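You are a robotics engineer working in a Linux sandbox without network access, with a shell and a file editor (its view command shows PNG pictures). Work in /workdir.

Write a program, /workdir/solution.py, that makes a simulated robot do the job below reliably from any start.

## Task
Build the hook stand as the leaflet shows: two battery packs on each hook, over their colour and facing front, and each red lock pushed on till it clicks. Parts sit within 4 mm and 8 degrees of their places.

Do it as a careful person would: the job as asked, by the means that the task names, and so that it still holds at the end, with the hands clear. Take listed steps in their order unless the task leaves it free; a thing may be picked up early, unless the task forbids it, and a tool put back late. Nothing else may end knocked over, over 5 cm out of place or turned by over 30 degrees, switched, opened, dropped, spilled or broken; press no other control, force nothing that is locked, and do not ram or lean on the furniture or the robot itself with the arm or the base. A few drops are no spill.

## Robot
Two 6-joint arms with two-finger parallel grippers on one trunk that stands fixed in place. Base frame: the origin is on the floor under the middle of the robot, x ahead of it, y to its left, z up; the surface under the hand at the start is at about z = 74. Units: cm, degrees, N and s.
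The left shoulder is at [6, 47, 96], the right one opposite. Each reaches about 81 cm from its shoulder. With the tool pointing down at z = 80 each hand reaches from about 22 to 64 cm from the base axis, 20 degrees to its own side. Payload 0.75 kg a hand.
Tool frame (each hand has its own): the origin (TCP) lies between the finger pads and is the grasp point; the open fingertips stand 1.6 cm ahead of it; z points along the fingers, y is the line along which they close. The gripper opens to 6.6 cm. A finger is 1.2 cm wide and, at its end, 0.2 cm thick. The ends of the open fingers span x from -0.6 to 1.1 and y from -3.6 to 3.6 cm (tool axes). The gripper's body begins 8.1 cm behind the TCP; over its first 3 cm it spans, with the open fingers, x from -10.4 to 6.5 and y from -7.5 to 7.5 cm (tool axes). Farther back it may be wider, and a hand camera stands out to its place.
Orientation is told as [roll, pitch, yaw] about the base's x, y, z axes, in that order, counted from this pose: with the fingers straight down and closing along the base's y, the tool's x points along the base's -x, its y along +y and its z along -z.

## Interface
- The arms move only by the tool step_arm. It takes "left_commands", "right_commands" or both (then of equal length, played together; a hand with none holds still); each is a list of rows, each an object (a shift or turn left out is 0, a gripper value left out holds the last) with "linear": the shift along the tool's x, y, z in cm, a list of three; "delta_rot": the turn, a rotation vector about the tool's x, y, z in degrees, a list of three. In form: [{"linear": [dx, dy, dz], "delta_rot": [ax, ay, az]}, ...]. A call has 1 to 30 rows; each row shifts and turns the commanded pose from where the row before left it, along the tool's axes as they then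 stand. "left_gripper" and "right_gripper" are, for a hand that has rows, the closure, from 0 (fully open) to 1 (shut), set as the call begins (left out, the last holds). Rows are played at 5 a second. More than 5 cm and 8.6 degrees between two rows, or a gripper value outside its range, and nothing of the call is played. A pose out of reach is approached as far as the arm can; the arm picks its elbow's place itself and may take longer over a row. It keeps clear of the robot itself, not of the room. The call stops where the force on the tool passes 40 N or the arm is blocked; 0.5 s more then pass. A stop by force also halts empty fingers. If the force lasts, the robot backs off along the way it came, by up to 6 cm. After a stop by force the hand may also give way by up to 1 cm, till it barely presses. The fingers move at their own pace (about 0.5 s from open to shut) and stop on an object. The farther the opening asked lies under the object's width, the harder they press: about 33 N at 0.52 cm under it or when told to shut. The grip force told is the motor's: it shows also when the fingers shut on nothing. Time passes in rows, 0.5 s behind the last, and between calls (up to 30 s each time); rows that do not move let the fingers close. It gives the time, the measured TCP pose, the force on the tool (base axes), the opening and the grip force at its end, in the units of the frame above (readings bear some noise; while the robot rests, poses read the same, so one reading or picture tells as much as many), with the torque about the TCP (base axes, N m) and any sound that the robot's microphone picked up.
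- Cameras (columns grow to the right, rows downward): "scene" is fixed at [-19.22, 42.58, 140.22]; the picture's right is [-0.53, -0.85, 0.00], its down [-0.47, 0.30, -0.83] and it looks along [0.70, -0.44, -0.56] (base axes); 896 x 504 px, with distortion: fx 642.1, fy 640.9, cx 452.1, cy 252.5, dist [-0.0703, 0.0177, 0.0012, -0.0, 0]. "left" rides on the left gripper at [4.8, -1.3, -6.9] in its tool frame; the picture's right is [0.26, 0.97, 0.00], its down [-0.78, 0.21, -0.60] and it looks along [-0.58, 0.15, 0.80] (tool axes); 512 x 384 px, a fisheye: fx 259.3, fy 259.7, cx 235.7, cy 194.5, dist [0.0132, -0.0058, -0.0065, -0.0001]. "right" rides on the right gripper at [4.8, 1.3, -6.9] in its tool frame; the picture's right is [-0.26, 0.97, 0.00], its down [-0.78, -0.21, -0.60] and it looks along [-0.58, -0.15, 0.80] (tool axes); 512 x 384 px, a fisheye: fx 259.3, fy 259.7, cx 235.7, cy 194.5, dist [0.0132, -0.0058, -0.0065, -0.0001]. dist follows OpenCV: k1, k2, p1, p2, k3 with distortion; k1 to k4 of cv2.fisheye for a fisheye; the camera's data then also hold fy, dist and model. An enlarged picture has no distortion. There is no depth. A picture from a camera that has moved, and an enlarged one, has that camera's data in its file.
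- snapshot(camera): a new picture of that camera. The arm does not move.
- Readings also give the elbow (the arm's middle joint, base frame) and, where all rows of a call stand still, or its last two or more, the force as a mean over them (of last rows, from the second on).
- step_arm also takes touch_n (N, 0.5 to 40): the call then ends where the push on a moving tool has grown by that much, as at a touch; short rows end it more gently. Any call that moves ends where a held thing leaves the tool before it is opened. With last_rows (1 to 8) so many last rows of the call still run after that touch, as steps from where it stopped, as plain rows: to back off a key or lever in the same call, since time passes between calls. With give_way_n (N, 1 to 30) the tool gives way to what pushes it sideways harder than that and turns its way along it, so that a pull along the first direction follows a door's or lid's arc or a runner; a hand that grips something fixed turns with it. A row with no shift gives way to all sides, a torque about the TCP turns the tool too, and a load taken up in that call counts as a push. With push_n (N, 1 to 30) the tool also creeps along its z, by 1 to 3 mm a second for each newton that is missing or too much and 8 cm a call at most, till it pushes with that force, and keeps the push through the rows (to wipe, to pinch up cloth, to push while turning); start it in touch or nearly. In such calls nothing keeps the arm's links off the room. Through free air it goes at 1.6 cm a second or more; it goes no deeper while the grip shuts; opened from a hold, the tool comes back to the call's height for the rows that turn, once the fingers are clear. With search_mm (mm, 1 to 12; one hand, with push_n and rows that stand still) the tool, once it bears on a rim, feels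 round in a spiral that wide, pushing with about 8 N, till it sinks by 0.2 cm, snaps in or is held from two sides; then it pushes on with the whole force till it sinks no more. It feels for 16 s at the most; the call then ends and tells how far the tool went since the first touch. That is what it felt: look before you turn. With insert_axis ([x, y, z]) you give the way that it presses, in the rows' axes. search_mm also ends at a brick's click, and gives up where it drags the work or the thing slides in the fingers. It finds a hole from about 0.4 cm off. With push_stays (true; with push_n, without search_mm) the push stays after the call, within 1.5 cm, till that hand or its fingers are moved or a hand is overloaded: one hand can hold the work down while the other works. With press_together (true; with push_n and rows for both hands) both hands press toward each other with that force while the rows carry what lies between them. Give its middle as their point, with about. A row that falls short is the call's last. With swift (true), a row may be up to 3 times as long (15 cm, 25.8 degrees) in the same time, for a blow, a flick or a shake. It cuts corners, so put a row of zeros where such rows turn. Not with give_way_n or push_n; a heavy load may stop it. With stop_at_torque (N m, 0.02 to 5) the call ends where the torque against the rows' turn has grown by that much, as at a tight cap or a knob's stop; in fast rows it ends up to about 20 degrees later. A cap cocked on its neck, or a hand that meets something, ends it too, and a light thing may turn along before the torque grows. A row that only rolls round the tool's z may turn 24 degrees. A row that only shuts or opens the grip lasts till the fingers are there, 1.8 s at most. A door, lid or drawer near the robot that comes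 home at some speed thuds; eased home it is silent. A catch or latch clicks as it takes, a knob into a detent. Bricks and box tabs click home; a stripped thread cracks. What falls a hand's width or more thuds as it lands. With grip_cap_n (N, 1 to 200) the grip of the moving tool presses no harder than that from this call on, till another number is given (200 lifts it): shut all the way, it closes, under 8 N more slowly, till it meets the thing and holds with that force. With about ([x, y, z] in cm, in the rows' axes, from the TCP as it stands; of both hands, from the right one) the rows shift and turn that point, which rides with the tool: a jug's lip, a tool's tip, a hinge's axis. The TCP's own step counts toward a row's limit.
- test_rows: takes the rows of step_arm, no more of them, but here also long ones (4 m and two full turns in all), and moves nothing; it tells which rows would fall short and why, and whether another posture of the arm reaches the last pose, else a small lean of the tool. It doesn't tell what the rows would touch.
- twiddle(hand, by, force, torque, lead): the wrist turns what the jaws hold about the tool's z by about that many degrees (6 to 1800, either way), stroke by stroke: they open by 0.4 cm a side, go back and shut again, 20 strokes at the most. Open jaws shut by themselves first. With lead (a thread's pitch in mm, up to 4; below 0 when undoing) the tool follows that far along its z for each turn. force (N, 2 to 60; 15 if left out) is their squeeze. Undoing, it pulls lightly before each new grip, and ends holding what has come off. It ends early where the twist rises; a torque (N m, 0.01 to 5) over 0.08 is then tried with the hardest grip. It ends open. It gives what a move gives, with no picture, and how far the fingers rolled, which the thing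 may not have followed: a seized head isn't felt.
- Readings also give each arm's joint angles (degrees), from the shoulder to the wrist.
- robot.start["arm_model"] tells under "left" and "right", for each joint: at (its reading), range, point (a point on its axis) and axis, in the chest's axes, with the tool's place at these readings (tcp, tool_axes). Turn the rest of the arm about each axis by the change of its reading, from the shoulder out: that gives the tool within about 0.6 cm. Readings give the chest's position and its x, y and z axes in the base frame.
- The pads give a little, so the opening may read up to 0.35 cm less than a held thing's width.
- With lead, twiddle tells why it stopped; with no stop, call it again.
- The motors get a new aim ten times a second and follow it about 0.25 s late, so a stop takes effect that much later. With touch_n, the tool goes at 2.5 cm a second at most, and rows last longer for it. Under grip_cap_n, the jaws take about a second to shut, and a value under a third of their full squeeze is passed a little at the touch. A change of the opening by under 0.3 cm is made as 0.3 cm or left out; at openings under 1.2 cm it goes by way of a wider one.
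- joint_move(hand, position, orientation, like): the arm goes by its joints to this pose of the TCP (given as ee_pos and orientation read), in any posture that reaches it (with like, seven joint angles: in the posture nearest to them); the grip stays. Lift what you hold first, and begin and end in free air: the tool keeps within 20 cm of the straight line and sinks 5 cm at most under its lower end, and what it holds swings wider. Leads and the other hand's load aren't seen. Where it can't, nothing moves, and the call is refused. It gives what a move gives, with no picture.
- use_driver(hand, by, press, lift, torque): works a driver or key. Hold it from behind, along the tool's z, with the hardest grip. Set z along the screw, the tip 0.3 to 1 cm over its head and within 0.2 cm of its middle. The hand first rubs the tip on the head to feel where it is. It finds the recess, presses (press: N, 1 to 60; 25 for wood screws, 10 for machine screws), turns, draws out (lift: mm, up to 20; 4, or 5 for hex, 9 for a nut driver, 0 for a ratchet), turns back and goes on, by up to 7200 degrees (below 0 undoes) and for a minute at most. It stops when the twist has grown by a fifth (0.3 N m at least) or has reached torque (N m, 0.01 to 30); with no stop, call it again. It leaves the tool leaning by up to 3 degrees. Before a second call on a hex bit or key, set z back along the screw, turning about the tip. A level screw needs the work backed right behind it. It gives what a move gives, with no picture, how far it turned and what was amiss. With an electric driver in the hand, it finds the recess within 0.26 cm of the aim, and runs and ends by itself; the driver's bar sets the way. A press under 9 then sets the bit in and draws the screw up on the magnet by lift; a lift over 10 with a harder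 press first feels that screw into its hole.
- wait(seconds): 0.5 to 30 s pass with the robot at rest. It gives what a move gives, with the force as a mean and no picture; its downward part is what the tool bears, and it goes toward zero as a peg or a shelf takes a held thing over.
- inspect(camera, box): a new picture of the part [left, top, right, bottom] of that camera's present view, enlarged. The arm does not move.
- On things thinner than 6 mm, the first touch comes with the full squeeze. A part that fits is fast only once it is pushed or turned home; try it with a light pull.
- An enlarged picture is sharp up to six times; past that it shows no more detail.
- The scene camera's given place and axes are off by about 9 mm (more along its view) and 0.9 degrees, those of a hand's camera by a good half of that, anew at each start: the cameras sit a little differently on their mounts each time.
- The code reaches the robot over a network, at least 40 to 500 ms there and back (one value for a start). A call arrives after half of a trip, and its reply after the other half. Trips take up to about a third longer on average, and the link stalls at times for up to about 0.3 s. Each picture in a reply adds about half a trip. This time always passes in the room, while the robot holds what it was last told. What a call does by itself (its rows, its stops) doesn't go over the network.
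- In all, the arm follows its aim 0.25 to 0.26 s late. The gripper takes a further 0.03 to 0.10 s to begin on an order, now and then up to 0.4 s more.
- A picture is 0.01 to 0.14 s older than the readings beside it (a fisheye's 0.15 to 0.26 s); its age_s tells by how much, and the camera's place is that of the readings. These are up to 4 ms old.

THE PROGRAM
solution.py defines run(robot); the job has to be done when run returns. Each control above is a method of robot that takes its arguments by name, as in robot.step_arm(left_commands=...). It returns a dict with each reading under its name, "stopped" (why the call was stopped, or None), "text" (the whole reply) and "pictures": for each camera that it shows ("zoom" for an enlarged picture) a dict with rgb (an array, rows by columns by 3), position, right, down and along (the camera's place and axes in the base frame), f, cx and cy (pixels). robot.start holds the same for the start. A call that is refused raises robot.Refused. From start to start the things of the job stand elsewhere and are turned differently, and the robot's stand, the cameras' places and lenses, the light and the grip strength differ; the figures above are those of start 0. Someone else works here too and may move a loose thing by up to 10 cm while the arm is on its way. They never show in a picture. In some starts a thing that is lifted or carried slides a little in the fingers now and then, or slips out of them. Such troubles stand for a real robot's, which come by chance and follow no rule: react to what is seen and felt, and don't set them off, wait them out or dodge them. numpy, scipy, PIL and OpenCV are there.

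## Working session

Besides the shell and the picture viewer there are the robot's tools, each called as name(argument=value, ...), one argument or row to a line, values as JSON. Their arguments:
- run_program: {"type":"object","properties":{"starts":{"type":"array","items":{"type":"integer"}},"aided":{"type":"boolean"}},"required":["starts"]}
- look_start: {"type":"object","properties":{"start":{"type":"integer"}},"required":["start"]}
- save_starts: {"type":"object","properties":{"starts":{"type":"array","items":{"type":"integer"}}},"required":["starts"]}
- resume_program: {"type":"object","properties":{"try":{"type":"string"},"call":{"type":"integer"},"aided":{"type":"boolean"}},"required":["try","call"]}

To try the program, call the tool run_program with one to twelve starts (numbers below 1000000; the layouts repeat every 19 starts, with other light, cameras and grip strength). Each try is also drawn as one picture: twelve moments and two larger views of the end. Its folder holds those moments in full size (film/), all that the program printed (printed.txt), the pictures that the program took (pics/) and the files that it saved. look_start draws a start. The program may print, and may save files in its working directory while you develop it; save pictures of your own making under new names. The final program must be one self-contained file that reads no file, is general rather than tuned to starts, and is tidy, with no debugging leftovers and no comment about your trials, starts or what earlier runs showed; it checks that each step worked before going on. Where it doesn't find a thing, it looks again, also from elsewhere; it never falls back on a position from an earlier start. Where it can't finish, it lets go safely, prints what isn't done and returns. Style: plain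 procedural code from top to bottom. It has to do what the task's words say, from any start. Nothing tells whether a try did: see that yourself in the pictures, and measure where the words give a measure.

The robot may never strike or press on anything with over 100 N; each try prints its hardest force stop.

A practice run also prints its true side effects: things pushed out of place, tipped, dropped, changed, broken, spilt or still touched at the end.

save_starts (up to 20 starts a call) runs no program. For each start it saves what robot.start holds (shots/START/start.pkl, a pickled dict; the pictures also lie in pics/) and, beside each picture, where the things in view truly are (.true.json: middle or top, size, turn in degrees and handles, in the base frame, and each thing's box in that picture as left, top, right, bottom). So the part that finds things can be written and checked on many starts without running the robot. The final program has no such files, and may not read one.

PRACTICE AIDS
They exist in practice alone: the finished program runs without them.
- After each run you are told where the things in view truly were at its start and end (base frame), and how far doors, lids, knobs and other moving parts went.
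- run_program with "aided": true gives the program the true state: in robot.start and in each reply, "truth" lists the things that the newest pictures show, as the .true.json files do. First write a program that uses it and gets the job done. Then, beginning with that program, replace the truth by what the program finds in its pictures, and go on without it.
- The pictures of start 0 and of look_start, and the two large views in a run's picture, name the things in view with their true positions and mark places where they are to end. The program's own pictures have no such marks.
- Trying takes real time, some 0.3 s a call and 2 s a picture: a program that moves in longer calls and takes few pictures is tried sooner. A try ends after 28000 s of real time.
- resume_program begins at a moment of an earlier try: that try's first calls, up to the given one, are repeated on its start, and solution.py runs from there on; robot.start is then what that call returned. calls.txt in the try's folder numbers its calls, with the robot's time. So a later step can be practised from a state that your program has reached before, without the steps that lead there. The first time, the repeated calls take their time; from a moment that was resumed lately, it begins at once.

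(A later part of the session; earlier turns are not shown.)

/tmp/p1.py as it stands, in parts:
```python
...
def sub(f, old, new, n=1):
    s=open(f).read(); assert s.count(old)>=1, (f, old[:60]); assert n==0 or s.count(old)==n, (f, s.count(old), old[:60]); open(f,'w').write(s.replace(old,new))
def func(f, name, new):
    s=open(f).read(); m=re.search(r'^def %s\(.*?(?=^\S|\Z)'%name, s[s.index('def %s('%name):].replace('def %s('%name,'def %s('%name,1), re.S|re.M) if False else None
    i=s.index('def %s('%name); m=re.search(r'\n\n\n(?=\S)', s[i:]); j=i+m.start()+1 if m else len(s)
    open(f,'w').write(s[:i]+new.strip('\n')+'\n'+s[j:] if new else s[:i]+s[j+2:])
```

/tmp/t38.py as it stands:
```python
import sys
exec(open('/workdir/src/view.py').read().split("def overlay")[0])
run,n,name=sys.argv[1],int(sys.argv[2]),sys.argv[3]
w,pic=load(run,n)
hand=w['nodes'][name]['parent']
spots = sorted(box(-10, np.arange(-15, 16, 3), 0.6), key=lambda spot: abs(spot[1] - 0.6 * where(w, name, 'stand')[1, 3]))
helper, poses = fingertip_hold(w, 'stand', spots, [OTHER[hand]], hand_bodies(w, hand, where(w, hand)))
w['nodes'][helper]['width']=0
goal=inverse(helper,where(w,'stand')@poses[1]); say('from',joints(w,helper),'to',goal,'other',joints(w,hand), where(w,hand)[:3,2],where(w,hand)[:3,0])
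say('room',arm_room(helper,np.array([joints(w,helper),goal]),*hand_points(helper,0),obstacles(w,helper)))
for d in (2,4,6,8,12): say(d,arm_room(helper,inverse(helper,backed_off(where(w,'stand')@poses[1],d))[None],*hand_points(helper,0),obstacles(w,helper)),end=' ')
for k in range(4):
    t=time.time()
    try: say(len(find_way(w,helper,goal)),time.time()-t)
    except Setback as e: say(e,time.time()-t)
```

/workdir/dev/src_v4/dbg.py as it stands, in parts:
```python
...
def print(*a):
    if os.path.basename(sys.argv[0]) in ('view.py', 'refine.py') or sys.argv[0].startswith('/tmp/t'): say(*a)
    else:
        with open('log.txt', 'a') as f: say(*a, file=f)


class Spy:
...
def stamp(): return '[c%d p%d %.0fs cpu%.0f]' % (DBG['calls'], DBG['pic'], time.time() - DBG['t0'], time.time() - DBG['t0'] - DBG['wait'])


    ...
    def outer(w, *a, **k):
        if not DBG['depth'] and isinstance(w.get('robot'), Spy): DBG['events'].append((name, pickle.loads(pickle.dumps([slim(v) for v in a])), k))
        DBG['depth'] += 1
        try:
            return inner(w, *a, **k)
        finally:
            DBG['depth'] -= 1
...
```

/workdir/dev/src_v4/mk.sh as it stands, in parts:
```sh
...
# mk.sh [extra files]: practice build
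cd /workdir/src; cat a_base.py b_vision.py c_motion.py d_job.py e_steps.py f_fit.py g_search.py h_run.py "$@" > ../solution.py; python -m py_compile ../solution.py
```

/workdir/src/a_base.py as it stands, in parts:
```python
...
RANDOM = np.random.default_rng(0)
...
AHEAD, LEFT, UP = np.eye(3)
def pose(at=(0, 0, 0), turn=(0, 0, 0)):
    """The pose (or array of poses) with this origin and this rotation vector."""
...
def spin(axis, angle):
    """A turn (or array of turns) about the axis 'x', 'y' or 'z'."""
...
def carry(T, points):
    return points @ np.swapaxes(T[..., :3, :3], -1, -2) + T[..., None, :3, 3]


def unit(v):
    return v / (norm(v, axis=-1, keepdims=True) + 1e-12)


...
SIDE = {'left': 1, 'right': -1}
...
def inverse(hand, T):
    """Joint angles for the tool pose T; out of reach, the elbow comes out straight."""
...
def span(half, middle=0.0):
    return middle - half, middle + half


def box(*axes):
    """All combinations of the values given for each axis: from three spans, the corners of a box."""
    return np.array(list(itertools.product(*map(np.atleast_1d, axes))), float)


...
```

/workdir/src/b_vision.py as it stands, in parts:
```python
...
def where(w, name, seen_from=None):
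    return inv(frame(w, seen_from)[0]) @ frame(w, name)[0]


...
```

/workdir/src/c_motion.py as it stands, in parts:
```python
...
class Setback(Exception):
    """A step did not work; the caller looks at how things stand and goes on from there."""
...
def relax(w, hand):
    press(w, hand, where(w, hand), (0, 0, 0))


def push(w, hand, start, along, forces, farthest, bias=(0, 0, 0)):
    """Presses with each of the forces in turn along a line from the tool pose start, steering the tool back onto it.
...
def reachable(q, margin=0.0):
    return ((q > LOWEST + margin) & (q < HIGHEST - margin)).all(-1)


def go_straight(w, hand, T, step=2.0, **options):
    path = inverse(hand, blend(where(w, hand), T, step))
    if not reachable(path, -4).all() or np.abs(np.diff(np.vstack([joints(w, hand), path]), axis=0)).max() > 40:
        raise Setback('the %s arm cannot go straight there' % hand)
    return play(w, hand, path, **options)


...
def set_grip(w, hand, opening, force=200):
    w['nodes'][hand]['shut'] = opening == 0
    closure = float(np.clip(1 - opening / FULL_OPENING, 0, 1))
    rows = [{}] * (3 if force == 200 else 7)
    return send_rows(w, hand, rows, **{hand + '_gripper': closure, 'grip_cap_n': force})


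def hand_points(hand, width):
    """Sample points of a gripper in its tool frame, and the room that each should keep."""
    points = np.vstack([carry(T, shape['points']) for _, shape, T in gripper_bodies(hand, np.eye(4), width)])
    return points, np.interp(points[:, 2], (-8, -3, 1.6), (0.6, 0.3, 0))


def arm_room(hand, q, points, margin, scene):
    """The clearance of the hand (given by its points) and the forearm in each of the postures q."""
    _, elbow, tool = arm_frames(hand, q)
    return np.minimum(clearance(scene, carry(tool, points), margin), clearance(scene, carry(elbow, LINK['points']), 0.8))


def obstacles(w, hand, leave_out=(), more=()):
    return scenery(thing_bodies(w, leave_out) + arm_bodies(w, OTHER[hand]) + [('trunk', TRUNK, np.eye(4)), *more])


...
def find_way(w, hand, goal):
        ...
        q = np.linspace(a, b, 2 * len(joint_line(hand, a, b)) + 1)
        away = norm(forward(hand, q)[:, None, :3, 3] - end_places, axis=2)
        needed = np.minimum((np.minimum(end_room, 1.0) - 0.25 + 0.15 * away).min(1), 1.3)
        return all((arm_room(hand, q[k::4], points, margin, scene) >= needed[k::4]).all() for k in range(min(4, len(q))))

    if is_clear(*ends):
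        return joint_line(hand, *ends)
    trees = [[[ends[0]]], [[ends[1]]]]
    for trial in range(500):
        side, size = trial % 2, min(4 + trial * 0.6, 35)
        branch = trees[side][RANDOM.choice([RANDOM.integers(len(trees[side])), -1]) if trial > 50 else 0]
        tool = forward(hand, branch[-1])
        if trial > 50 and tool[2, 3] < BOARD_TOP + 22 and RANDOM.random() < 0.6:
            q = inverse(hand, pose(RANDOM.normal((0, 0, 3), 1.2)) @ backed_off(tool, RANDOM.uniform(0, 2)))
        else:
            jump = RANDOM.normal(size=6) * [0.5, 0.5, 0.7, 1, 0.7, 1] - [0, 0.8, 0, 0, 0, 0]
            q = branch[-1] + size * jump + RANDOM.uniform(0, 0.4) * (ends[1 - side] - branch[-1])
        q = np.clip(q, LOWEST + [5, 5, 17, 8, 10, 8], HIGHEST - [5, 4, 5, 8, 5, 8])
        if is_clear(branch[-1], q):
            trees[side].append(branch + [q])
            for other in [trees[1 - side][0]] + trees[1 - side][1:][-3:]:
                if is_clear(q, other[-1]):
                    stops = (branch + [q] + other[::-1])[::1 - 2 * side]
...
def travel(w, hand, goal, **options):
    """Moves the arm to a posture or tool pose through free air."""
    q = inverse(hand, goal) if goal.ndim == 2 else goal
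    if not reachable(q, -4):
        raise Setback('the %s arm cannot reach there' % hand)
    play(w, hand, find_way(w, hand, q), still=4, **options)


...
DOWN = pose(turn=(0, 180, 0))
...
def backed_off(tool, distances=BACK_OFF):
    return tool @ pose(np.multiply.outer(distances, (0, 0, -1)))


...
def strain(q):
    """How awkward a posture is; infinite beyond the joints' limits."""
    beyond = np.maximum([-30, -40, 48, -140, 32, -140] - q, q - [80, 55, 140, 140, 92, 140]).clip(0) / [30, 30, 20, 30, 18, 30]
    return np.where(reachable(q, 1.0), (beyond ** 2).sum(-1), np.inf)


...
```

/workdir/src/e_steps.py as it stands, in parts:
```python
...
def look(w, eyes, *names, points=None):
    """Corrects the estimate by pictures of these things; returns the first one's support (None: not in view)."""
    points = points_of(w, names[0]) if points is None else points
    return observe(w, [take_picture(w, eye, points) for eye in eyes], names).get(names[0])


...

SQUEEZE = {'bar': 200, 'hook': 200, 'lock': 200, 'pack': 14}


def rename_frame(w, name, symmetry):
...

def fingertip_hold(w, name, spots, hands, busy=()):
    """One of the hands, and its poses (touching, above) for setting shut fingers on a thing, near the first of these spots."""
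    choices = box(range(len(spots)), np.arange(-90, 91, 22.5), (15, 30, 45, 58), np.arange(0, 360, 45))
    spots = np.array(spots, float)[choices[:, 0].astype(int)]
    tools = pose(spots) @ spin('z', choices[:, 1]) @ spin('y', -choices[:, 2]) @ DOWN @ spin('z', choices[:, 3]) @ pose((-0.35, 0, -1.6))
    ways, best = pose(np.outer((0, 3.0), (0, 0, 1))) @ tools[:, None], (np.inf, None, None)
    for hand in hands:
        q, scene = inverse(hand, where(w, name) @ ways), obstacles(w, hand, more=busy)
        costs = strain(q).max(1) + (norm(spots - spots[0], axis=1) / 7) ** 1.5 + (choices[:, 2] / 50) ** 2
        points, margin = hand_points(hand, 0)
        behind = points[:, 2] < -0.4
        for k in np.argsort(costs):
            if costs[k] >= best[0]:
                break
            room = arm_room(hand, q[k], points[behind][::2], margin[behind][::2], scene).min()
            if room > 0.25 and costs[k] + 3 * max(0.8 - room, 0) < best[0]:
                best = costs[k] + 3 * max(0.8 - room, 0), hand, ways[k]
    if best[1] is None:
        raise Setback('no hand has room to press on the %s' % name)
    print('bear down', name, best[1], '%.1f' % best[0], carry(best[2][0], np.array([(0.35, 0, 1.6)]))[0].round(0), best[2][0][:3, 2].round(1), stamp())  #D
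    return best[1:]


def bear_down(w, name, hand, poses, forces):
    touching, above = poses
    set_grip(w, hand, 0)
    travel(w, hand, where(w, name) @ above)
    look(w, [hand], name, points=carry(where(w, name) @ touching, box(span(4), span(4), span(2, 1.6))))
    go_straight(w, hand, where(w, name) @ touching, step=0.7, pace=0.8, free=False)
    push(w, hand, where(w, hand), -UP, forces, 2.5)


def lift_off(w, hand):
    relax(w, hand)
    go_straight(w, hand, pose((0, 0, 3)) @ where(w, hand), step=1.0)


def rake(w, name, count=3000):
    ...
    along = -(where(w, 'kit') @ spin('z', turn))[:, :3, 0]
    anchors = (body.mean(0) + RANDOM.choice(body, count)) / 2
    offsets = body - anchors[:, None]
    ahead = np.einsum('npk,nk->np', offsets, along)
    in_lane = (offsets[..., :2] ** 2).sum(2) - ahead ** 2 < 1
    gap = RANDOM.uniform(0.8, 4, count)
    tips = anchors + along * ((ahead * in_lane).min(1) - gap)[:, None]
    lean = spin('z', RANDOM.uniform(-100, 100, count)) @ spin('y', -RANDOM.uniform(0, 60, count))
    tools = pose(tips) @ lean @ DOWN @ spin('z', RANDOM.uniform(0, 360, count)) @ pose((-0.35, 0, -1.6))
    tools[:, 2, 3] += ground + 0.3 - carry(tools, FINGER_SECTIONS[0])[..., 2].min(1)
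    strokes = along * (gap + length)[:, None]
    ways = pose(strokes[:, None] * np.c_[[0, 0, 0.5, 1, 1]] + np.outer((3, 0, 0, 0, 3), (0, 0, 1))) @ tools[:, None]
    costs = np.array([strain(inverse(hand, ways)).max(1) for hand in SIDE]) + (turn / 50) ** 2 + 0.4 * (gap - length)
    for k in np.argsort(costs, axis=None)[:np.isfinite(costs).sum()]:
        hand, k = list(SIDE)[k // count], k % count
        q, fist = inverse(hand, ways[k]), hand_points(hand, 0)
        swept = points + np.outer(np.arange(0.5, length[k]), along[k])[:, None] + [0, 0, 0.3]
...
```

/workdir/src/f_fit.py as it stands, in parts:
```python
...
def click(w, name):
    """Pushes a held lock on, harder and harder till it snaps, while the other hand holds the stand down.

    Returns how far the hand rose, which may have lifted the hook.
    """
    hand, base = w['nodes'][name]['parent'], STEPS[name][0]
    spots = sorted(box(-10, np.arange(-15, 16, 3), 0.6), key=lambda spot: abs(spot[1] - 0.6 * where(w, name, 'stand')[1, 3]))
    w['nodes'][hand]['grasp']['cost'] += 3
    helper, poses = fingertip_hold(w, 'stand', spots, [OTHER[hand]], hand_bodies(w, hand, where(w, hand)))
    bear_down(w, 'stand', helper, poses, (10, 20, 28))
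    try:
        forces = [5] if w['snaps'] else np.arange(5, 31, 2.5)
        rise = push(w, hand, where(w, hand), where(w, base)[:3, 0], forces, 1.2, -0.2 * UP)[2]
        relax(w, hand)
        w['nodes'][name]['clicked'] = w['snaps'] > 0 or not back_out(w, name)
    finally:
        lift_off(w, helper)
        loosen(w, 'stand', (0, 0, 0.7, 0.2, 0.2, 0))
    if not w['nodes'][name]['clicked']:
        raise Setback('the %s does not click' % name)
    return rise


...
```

```bash
cd /workdir/src; cat > /tmp/e3.py <<'E'
exec(open('/tmp/p1.py').read())
sub('c_motion.py',"""    for trial in range(500):
""","""    for trial in range(900):
""")
sub('c_motion.py',"""            q = inverse(hand, pose(RANDOM.normal((0, 0, 3), 1.2)) @ backed_off(tool, RANDOM.uniform(0, 2)))
""","""            shift = RANDOM.normal((0, 0, 3), 1.2) if RANDOM.random() < 0.4 else RANDOM.normal((-1, 2 * SIDE[hand], 2), 3)
            q = inverse(hand, pose(shift) @ backed_off(tool, RANDOM.uniform(0, 2)))
""")
func('e_steps.py','fingertip_hold','''def fingertip_hold(w, name, spots, hands, busy=()):
    """A hand and its tool poses for setting shut fingers on a thing, near the first of these spots.

    The poses are in the thing's frame: touching it, above it, and farther off on a free straight line.
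    """
    choices = box(range(len(spots)), np.arange(-90, 91, 22.5), (15, 30, 45, 58), np.arange(0, 360, 45))
    spots = np.array(spots, float)[choices[:, 0].astype(int)]
    tools = pose(spots) @ spin('z', choices[:, 1]) @ spin('y', -choices[:, 2]) @ DOWN @ spin('z', choices[:, 3]) @ TO_FINGERTIPS
    ways, T, best = pose(np.outer((0, 3), UP)) @ tools[:, None], where(w, name), (np.inf, None, None)
    for hand in hands:
        q, scene = inverse(hand, T @ ways), obstacles(w, hand, more=busy)
        costs = strain(q).max(1) + (norm(spots - spots[0], axis=1) / 7) ** 1.5 + (choices[:, 2] / 50) ** 2
        points, margin = hand_points(hand, 0)
        body = points[points[:, 2] < -0.4][::2], margin[points[:, 2] < -0.4][::2]
        for k in np.argsort(costs):
            if costs[k] >= best[0]:
                break
            room = arm_room(hand, q[k], *body, scene).min()
            cost = costs[k] + 3 * max(0.8 - room, 0)
            if room > 0.25 and cost < best[0]:
                back, aside = -tools[k, :3, 2], SIDE[hand] * LEFT
                for out in unit(np.array([back, back + UP, back + aside, back - AHEAD, aside - AHEAD])):
                    line = pose(np.outer(np.arange(2, 11, 2), out)) @ ways[k, 1]
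                    postures_out = inverse(hand, T @ line)
                    if reachable(postures_out, 1).all() and arm_room(hand, postures_out, *body, scene).min() > 0.4:
                        best = cost, hand, [*ways[k], line[-1]]
                        break
    if best[1] is None:
        raise Setback('no hand has room to press on the %s' % name)
    print('bear down', name, best[1], '%.1f' % best[0], carry(best[2][0], np.array([(0.35, 0, 1.6)]))[0].round(0), best[2][0][:3, 2].round(1), stamp())  #D
    return best[1:]
''')
func('e_steps.py','bear_down','''def bear_down(w, name, hand, poses, forces):
    """Sets the shut fingers on a thing and presses on it."""
    touching, above, outside = poses
    set_grip(w, hand, 0)
    travel(w, hand, where(w, name) @ outside)
    go_straight(w, hand, where(w, name) @ above, step=1.5)
    look(w, [hand], name, points=carry(where(w, name) @ touching, box(span(4), span(4), span(2, 1.6))))
    go_straight(w, hand, where(w, name) @ touching, step=0.7, pace=0.8, free=False)
    push(w, hand, where(w, hand), -UP, forces, 2.5)
''')
func('e_steps.py','lift_off','''def lift_off(w, name, hand, poses):
    """Takes pressing fingers off a thing, back the way they came."""
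    relax(w, hand)
    for T in poses[1:]:
        go_straight(w, hand, where(w, name) @ T, step=1.0)
''')
sub('e_steps.py',"RANDOM.uniform(0, 360, count)) @ pose((-0.35, 0, -1.6))","RANDOM.uniform(0, 360, count)) @ TO_FINGERTIPS")
sub('e_steps.py',"SQUEEZE = {'bar': 200, 'hook': 200, 'lock': 200, 'pack': 14}\n","SQUEEZE = {'bar': 200, 'hook': 200, 'lock': 200, 'pack': 14}\nTO_FINGERTIPS = pose((-0.35, 0, -1.6))      # the tool's pose, from the middle of its fingertips\n")
sub('f_fit.py',"lift_off(w, helper)","lift_off(w, 'stand', helper, poses)")
sub('f_fit.py',"lift_off(w, hand)","lift_off(w, name, hand, poses)")
E
python /tmp/e3.py; ./mk.sh dbg.py; cd ..; sed -i 's/goal=inverse(helper,where(w,.stand.)@poses\[1\])/goal=inverse(helper,where(w,"stand")@poses[2])/' /tmp/t38.py; for n in 497 521 545 605 629 653 677; do python /tmp/t38.py mock_start14 $n "lock 3" | grep -v "^from\|^room" | cut -c1-130 | tr '\n' ' '; echo; done; cat /tmp/t2.py
```

```text
bear down stand left 2.2 [-10.   3.   1.] [ 0.7 -0.3 -0.7] [c0 p0 2s cpu2] 2 [0.96] 4 [0.65] 6 [0.75] 8 [0.86] 12 [1.15] 68 0.12881088256835938 113 0.3843522071838379 64 0.08168339729309082 67 0.4145200252532959 
bear down stand left 2.2 [-10.   3.   1.] [ 0.7 -0.3 -0.7] [c0 p0 2s cpu2] 2 [1.11] 4 [1.35] 6 [1.33] 8 [1.55] 12 [1.98] 34 0.08246922492980957 33 0.06288909912109375 44 0.15186476707458496 31 0.06611132621765137 
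bear down stand left 2.2 [-10.   3.   1.] [ 0.7 -0.3 -0.7] [c0 p0 1s cpu1] 2 [0.96] 4 [0.64] 6 [0.67] 8 [0.78] 12 [1.06] 32 0.08090734481811523 33 0.2737083435058594 30 0.04935908317565918 32 0.31536102294921875 
bear down stand left 2.2 [-10.   3.   1.] [ 0.7 -0.3 -0.7] [c0 p0 2s cpu2] 2 [1.14] 4 [1.04] 6 [1.11] 8 [1.25] 12 [1.61] 30 0.023767709732055664 31 0.039948463439941406 30 0.04051327705383301 30 0.026093482971191406 
bear down stand left 2.2 [-10.   3.   1.] [ 0.7 -0.3 -0.7] [c0 p0 2s cpu2] 2 [1.07] 4 [1.09] 6 [0.92] 8 [1.42] 12 [1.76] 42 0.0847313404083252 39 0.09686923027038574 42 0.09077048301696777 38 0.11284327507019043 
bear down stand left 2.2 [-10.   3.   1.] [ 0.7 -0.3 -0.7] [c0 p0 1s cpu1] 2 [0.66] 4 [0.61] 6 [0.78] 8 [0.91] 12 [1.17] 39 0.038050174713134766 38 0.07951951026916504 38 0.024595022201538086 40 0.05886554718017578 
bear down stand left 2.2 [-10.   3.   1.] [ 0.7 -0.3 -0.7] [c0 p0 1s cpu1] 2 [0.69] 4 [0.57] 6 [0.81] 8 [0.94] 12 [1.21] 39 0.03909468650817871 38 0.10164904594421387 38 0.025339603424072266 40 0.06665372848510742 
import sys; sys.path.insert(0,'/workdir/src')
from view import *
from view import _plan
import view
LAY={0:(35.8,-5),1:(35.8,10),2:(40.8,0),3:(40.8,-5),4:(35.8,0),5:(40.8,5),7:(35.8,5),8:(40.8,-10),9:(30.8,0),10:(40.8,10),11:(30.8,-5),14:(30.8,-10),15:(30.8,5),18:(45.8,5)}
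BAR={1:(35.8,4.4,0),3:(38.7,-15.8,3),4:(31.7,-14.9,7),6:(31.7,-12.1,-9),7:(33.3,-.2,-4),10:(37.6,2.3,5),18:(41.6,-3.5,-7),9:(61.3,-9.4,1)}
def both(w,name,way):
    r=_plan(w,name,way,first_holds(w,name,False))
    if r[0]>12:
        d=_plan(w,name,way,first_holds(w,name,True))
        if d[0]<r[0]: return d[0],d[1],'DARING(%.1f) risk %.1f'%(r[0],d[1][0][1]['risk'])
    return (*r,'')
def setq(w,h,q): a=w['nodes'][h]; a['q']=q; a['tool']=forward(h,q)
OUT=[]
view.print=lambda *a: OUT.append(' '.join(map(str,a[2:-1])))
if __name__=='__main__':
  for L in map(int,sys.argv[2:]):
    w=start_world(Fake); x0,y0=LAY[L]; w['nodes']['kit']['T']=pose((x0+20,y0,74.8)); say('layout',L,LAY[L])
    if L in BAR: bx,by,a=BAR[L]; w['nodes']['crossbar']['T']=inv(where(w,'kit'))@pose((bx,by,74.0 if L==9 else 74.8),(0,0,a))
    for name,(base,goal) in STEPS.items():
        for h in SIDE: setq(w,h,REST)
        on=any(k in name for k in sys.argv[1].split(','))
        if on:
            t=time.time(); way=where(w,base)@way_in(w,name)
            cost,chain,note=both(w,name,way); t=time.time()-t
        w['nodes'][name].update(parent=base,T=goal)
        if on and 'lock' in name and chain:
            OUT.clear()
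            try: fingertip_hold(w,base,[(0,0,.28)],list(SIDE))
            except Setback as e: OUT.append('NO TAMP')
            h,g,_=chain[-1]; best=None
            for s in w['nodes'][name]['kind']['symmetries']:
                gs=[turned(g,s)]; r=workable(h,gs,way,fixtures(w,[name]),1,fitting_cost(h,w['nodes'][name]['kind'],gs,way))
                if r and (best is None or r[0][0]<best[0]): best=r[0]
            g=best[1]; T=way[-1]@g['tool']; setq(w,h,inverse(h,T)); w['nodes'][h].update(grasp=g,width=1.7)
            spots=sorted(box(-10,np.arange(-15,16,3),.6),key=lambda s:abs(s[1]-.6*where(w,name,'stand')[1,3])); t2=time.time()
            try: fingertip_hold(w,'stand',spots,[OTHER[h]],hand_bodies(w,h,T))
            except Setback as e: OUT.append('NO HOLD')
            say('  %s %.0fs %.1f %s%s dy%.0f z%s | hold %s %.0fs| tamp %s'%(name,t,cost,note,''.join(c[0][0] for c in chain),abs(T[1,3]-47*SIDE[h]),T[:3,2].round(1),OUT[1],time.time()-t2,OUT[0].split('[')[0]))
        elif on and cost>float(os.environ.get('M',0)): say('  %-14s %.1fs cost %.1f %s %s'%(name,t,cost,note,desc(chain)))
```

```bash
cd /workdir; export OMP_NUM_THREADS=1; (python /tmp/t2.py lock 0 1 2 3 4 5 7 > /tmp/o1.txt 2>&1 &); python /tmp/t2.py lock 8 9 10 11 14 15 18 > /tmp/o2.txt 2>&1; sleep 20; cat /tmp/o1.txt /tmp/o2.txt | sed -E 's/ z\[[^]]*\]//; s/\[[^]]*\]//g; s/  +/ /g' | tr '\n' ';' | sed 's/layout/\nL/g'; echo; for s in 8 75 3 1 43; do python - $s <<'E'
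import sys,re,numpy as np
L=open('/workdir/runs/024_start%s/log.txt'%sys.argv[1]).read().split('\n'); o=[]
P=[(i,l) for i,l in enumerate(L) if l.startswith('   push')]
def vals(l): return [np.array(v.split(),float) for v in re.findall(r'\[([^\]]*)\]',l)]
for i,l in P:
    if l.split()[2]=='28': o.append('H%s Fz%.0f'%(vals(l)[1].round(1).tolist(),vals(l)[0][2]))
    if 'snap' in L[i-1]: o.append('snap@%s %s |'%(l.split()[2],vals(l)[1].round(1).tolist()))
print(sys.argv[1],' '.join(o).replace(', ',','))
E
done
```

```text
L 0 (35.8, -5); lock 1 5s 10.3 rl dy40 | hold right 0.6 0s| tamp left 0.4 ; lock 2 0s 1.7 r dy45 | hold left 1.3 1s| tamp right 0.6 ; lock 3 0s 1.7 r dy38 | hold left 1.2 0s| tamp right 0.4 ; lock 4 0s 1.4 r dy30 | hold left 1.7 0s| tamp right 0.1 ;
L 1 (35.8, 10); lock 1 4s 10.2 rl dy26 | hold right 1.4 0s| tamp left 0.1 ; lock 2 5s 10.2 rl dy33 | hold right 1.2 0s| tamp left 0.1 ; lock 3 5s 10.3 rl dy40 | hold right 0.8 0s| tamp left 0.4 ; lock 4 0s 1.6 r dy45 | hold left 1.0 1s| tamp right 0.7 ;
L 2 (40.8, 0); lock 1 4s 10.6 rl dy35 | hold right 0.9 0s| tamp left 0.4 ; lock 2 5s 10.6 rl dy43 | hold right 1.8 1s| tamp left 0.8 ; lock 3 0s 1.6 r dy43 | hold left 1.1 0s| tamp right 0.8 ; lock 4 0s 1.7 r dy35 | hold left 1.4 0s| tamp right 0.4 ;
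L 3 (40.8, -5); lock 1 4s 10.7 rl dy41 | hold right 1.5 1s| tamp left 0.8 ; lock 2 0s 1.6 r dy45 | hold left 1.4 1s| tamp right 0.8 ; lock 3 0s 1.7 r dy38 | hold left 1.7 0s| tamp right 0.5 ; lock 4 0s 1.5 r dy30 | hold left 1.8 0s| tamp right 0.4 ;
L 4 (35.8, 0); lock 1 6s 10.4 rl dy35 | hold right 0.7 0s| tamp left 0.3 ; lock 2 6s 10.6 rl dy43 | hold right 1.8 1s| tamp left 0.4 ; lock 3 0s 1.7 r dy43 | hold left 1.0 1s| tamp right 0.4 ; lock 4 0s 1.4 r dy35 | hold left 1.4 0s| tamp right 0.3 ;
L 5 (40.8, 5); lock 1 4s 10.5 rl dy30 | hold right 1.6 0s| tamp left 0.4 ; lock 2 4s 10.5 rl dy38 | hold right 1.1 0s| tamp left 0.5 ; lock 3 0s 5.0 r dy48 | hold left 1.1 1s| tamp left 0.8 ; lock 4 0s 1.7 r dy40 | hold left 0.9 0s| tamp right 0.8 ;
L 7 (35.8, 5); lock 1 6s 10.3 rl dy31 | hold right 1.1 0s| tamp left 0.1 ; lock 2 6s 10.4 rl dy38 | hold right 0.9 0s| tamp left 0.4 ; lock 3 0s 4.7 r dy48 | hold left 1.3 1s| tamp left 0.6 ; lock 4 0s 1.5 r dy40 | hold left 0.8 1s| tamp right 0.4 ;
L 8 (40.8, -10); lock 1 0s 4.6 r dy48 | hold left 1.2 0s| tamp left 0.8 ; lock 2 0s 1.7 r dy40 | hold left 1.7 0s| tamp right 0.8 ; lock 3 0s 1.7 r dy33 | hold left 2.2 0s| tamp right 0.4 ; lock 4 0s 1.4 r dy25 | hold left 2.7 0s| tamp right 0.1 ;
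L 9 (30.8, 0); lock 1 7s 10.4 rl dy35 | hold right 0.6 0s| tamp left 0.1 ; lock 2 7s 10.5 rl dy43 | hold right 0.7 1s| tamp left 0.4 ; lock 3 0s 1.7 r dy43 | hold left 1.0 1s| tamp right 0.4 ; lock 4 0s 1.4 r dy35 | hold left 0.9 1s| tamp right 0.1 ;
L 10 (40.8, 10); lock 1 4s 10.3 rl dy26 | hold right 2.4 0s| tamp left 0.1 ; lock 2 4s 10.5 rl dy33 | hold right 1.7 0s| tamp left 0.4 ; lock 3 5s 10.5 rl dy40 | hold right 1.5 0s| tamp left 0.8 ; lock 4 0s 1.6 r dy45 | hold left 0.8 1s| tamp right 0.8 ;
L 11 (30.8, -5); lock 1 6s 10.5 rl dy40 | hold right 0.6 0s| tamp left 0.1 ; lock 2 0s 1.7 r dy45 | hold left 1.3 1s| tamp left 0.4 ; lock 3 0s 1.5 r dy38 | hold left 1.2 1s| tamp right 0.1 ; lock 4 0s 1.2 r dy31 | hold left 1.4 0s| tamp right 0.1 ;
L 14 (30.8, -10); lock 1 0s 4.4 r dy48 | hold left 0.4 0s| tamp left 0.4 ; lock 2 0s 1.5 r dy41 | hold left 1.4 1s| tamp right 0.1 ; lock 3 0s 1.3 r dy33 | hold left 1.7 0s| tamp right 0.1 ; lock 4 0s 1.2 r dy26 | hold left 2.1 0s| tamp right 0.1 ;
L 15 (30.8, 5); lock 1 6s 10.3 rl dy31 | hold right 0.9 0s| tamp left 0.1 ; lock 2 7s 10.5 rl dy38 | hold right 0.7 0s| tamp left 0.1 ; lock 3 0s 4.8 r dy48 | hold left 1.0 1s| tamp left 0.4 ; lock 4 0s 1.4 r dy40 | hold left 1.0 1s| tamp right 0.1 ;
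L 18 (45.8, 5); lock 1 3s 10.7 rl dy31 | hold right 2.4 0s| tamp left 0.5 ; lock 2 3s 10.7 rl dy38 | hold right 1.9 0s| tamp left 0.8 ; lock 3 0s 5.8 r dy48 | hold left 2.2 1s| tamp left 1.4 ; lock 4 0s 1.9 r dy40 | hold left 1.5 0s| tamp right 1.0 ;
8 H[0.1,0.0,0.0] Fz23 snap@17.5 [0.2,-0.1,0.0] | H[0.0,0.0,0.0] Fz22 snap@17.5 [0.2,-0.2,0.2] | H[0.0,-0.1,-0.0] Fz19 snap@20.0 [0.2,-0.1,0.0] | H[0.0,0.0,0.0] Fz20 snap@22.5 [0.2,-0.1,0.1] |
75 H[-0.0,0.1,0.0] Fz19 snap@22.5 [0.2,0.2,0.1] | H[0.0,0.0,0.0] Fz25 snap@22.5 [0.2,0.1,0.1] | H[0.0,-0.0,-0.0] Fz22 snap@17.5 [0.2,-0.0,-0.0] | H[0.1,-0.1,-0.0] Fz21 snap@22.5 [0.2,-0.2,0.1] |
3 H[0.0,0.1,-0.1] Fz25 snap@17.5 [0.2,0.1,-0.0] | H[0.0,-0.1,-0.1] Fz21 snap@17.5 [0.2,-0.0,0.1] | H[0.0,-0.1,-0.1] Fz19 snap@20.0 [0.2,-0.1,0.1] | H[0.0,-0.1,-0.1] Fz22 snap@20.0 [0.2,-0.1,-0.0] |
1 H[0.1,0.0,-0.0] Fz23 snap@22.5 [0.2,0.1,0.1] | H[0.1,0.1,0.0] Fz19 snap@20.0 [0.2,0.1,0.1] | H[0.0,0.0,-0.0] Fz21 snap@17.5 [0.2,0.1,-0.0] | H[0.0,-0.0,-0.0] Fz20 snap@20.0 [0.2,-0.1,0.1] |
43 H[0.0,0.1,-0.0] Fz20 snap@20.0 [0.2,0.1,0.0] | H[0.0,0.2,-0.0] Fz18 snap@17.5 [0.2,0.1,0.1] | H[0.0,-0.1,-0.1] Fz20 snap@17.5 [0.2,-0.0,0.1] | H[-0.0,-0.1,-0.1] Fz21 snap@20.0 [0.3,-0.1,0.0] |
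```

```bash
cd /workdir; export OMP_NUM_THREADS=1; (python src/mock.py 3 drop:hook_2 slide:teal_pack_1 > /tmp/m18.txt 2>&1 &) ; timeout 570 python src/mock.py 14 drop:lock_3 > /tmp/m14.txt 2>&1; sleep 30; cat /tmp/m18.txt /tmp/m14.txt; grep -E "SETBACK" runs/mock_start{14,3}/log.txt | cut -c1-150
```

```text
EVENT slide teal pack 1
The hook stand is built.
 [c1077 p546 281s cpu205]
truly off: [] unused [['drop', 'hook 2']]
EVENT drop lock 3
Not done: lock 3, lock 4.
 [c1695 p853 504s cpu385]
truly off: ['lock 3', 'lock 4'] unused []
runs/mock_start14/log.txt:SETBACK the right arm stopped: the held thing left the tool [c866 p456 220s cpu154] [0.0, 0]
runs/mock_start14/log.txt:SETBACK the lock 3 does not sit right [c938 p488 248s cpu177] [0.0, 5.1]
runs/mock_start14/log.txt:SETBACK the lock 3 does not sit right [c1019 p524 272s cpu195] [0.0, 5.1]
runs/mock_start14/log.txt:SETBACK the lock 3 does not sit right [c1101 p560 297s cpu214] [0.0, 5.1]
runs/mock_start14/log.txt:SETBACK the lock 3 does not sit right [c1182 p596 318s cpu231] [0.0, 5.1]
runs/mock_start14/log.txt:SETBACK the lock 3 does not sit right [c1274 p640 351s cpu257] [0.0, 5.1]
runs/mock_start14/log.txt:SETBACK the lock 3 does not sit right [c1359 p678 375s cpu276] [0.0, 5.1]
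runs/mock_start14/log.txt:SETBACK the lock 3 does not sit right [c1443 p714 394s cpu290] [0.0, 5.1]
runs/mock_start14/log.txt:SETBACK the lock 3 does not sit right [c1561 p774 437s cpu325] [0.0, 5.1]
runs/mock_start14/log.txt:SETBACK the lock 3 is nowhere to be seen [c1694 p853 504s cpu385] [1.7, 5.1]
runs/mock_start3/log.txt:SETBACK the teal pack 1 has turned in the fingers [c292 p149 68s cpu49] [np.float64(5.550806051875679), 3.7]
```

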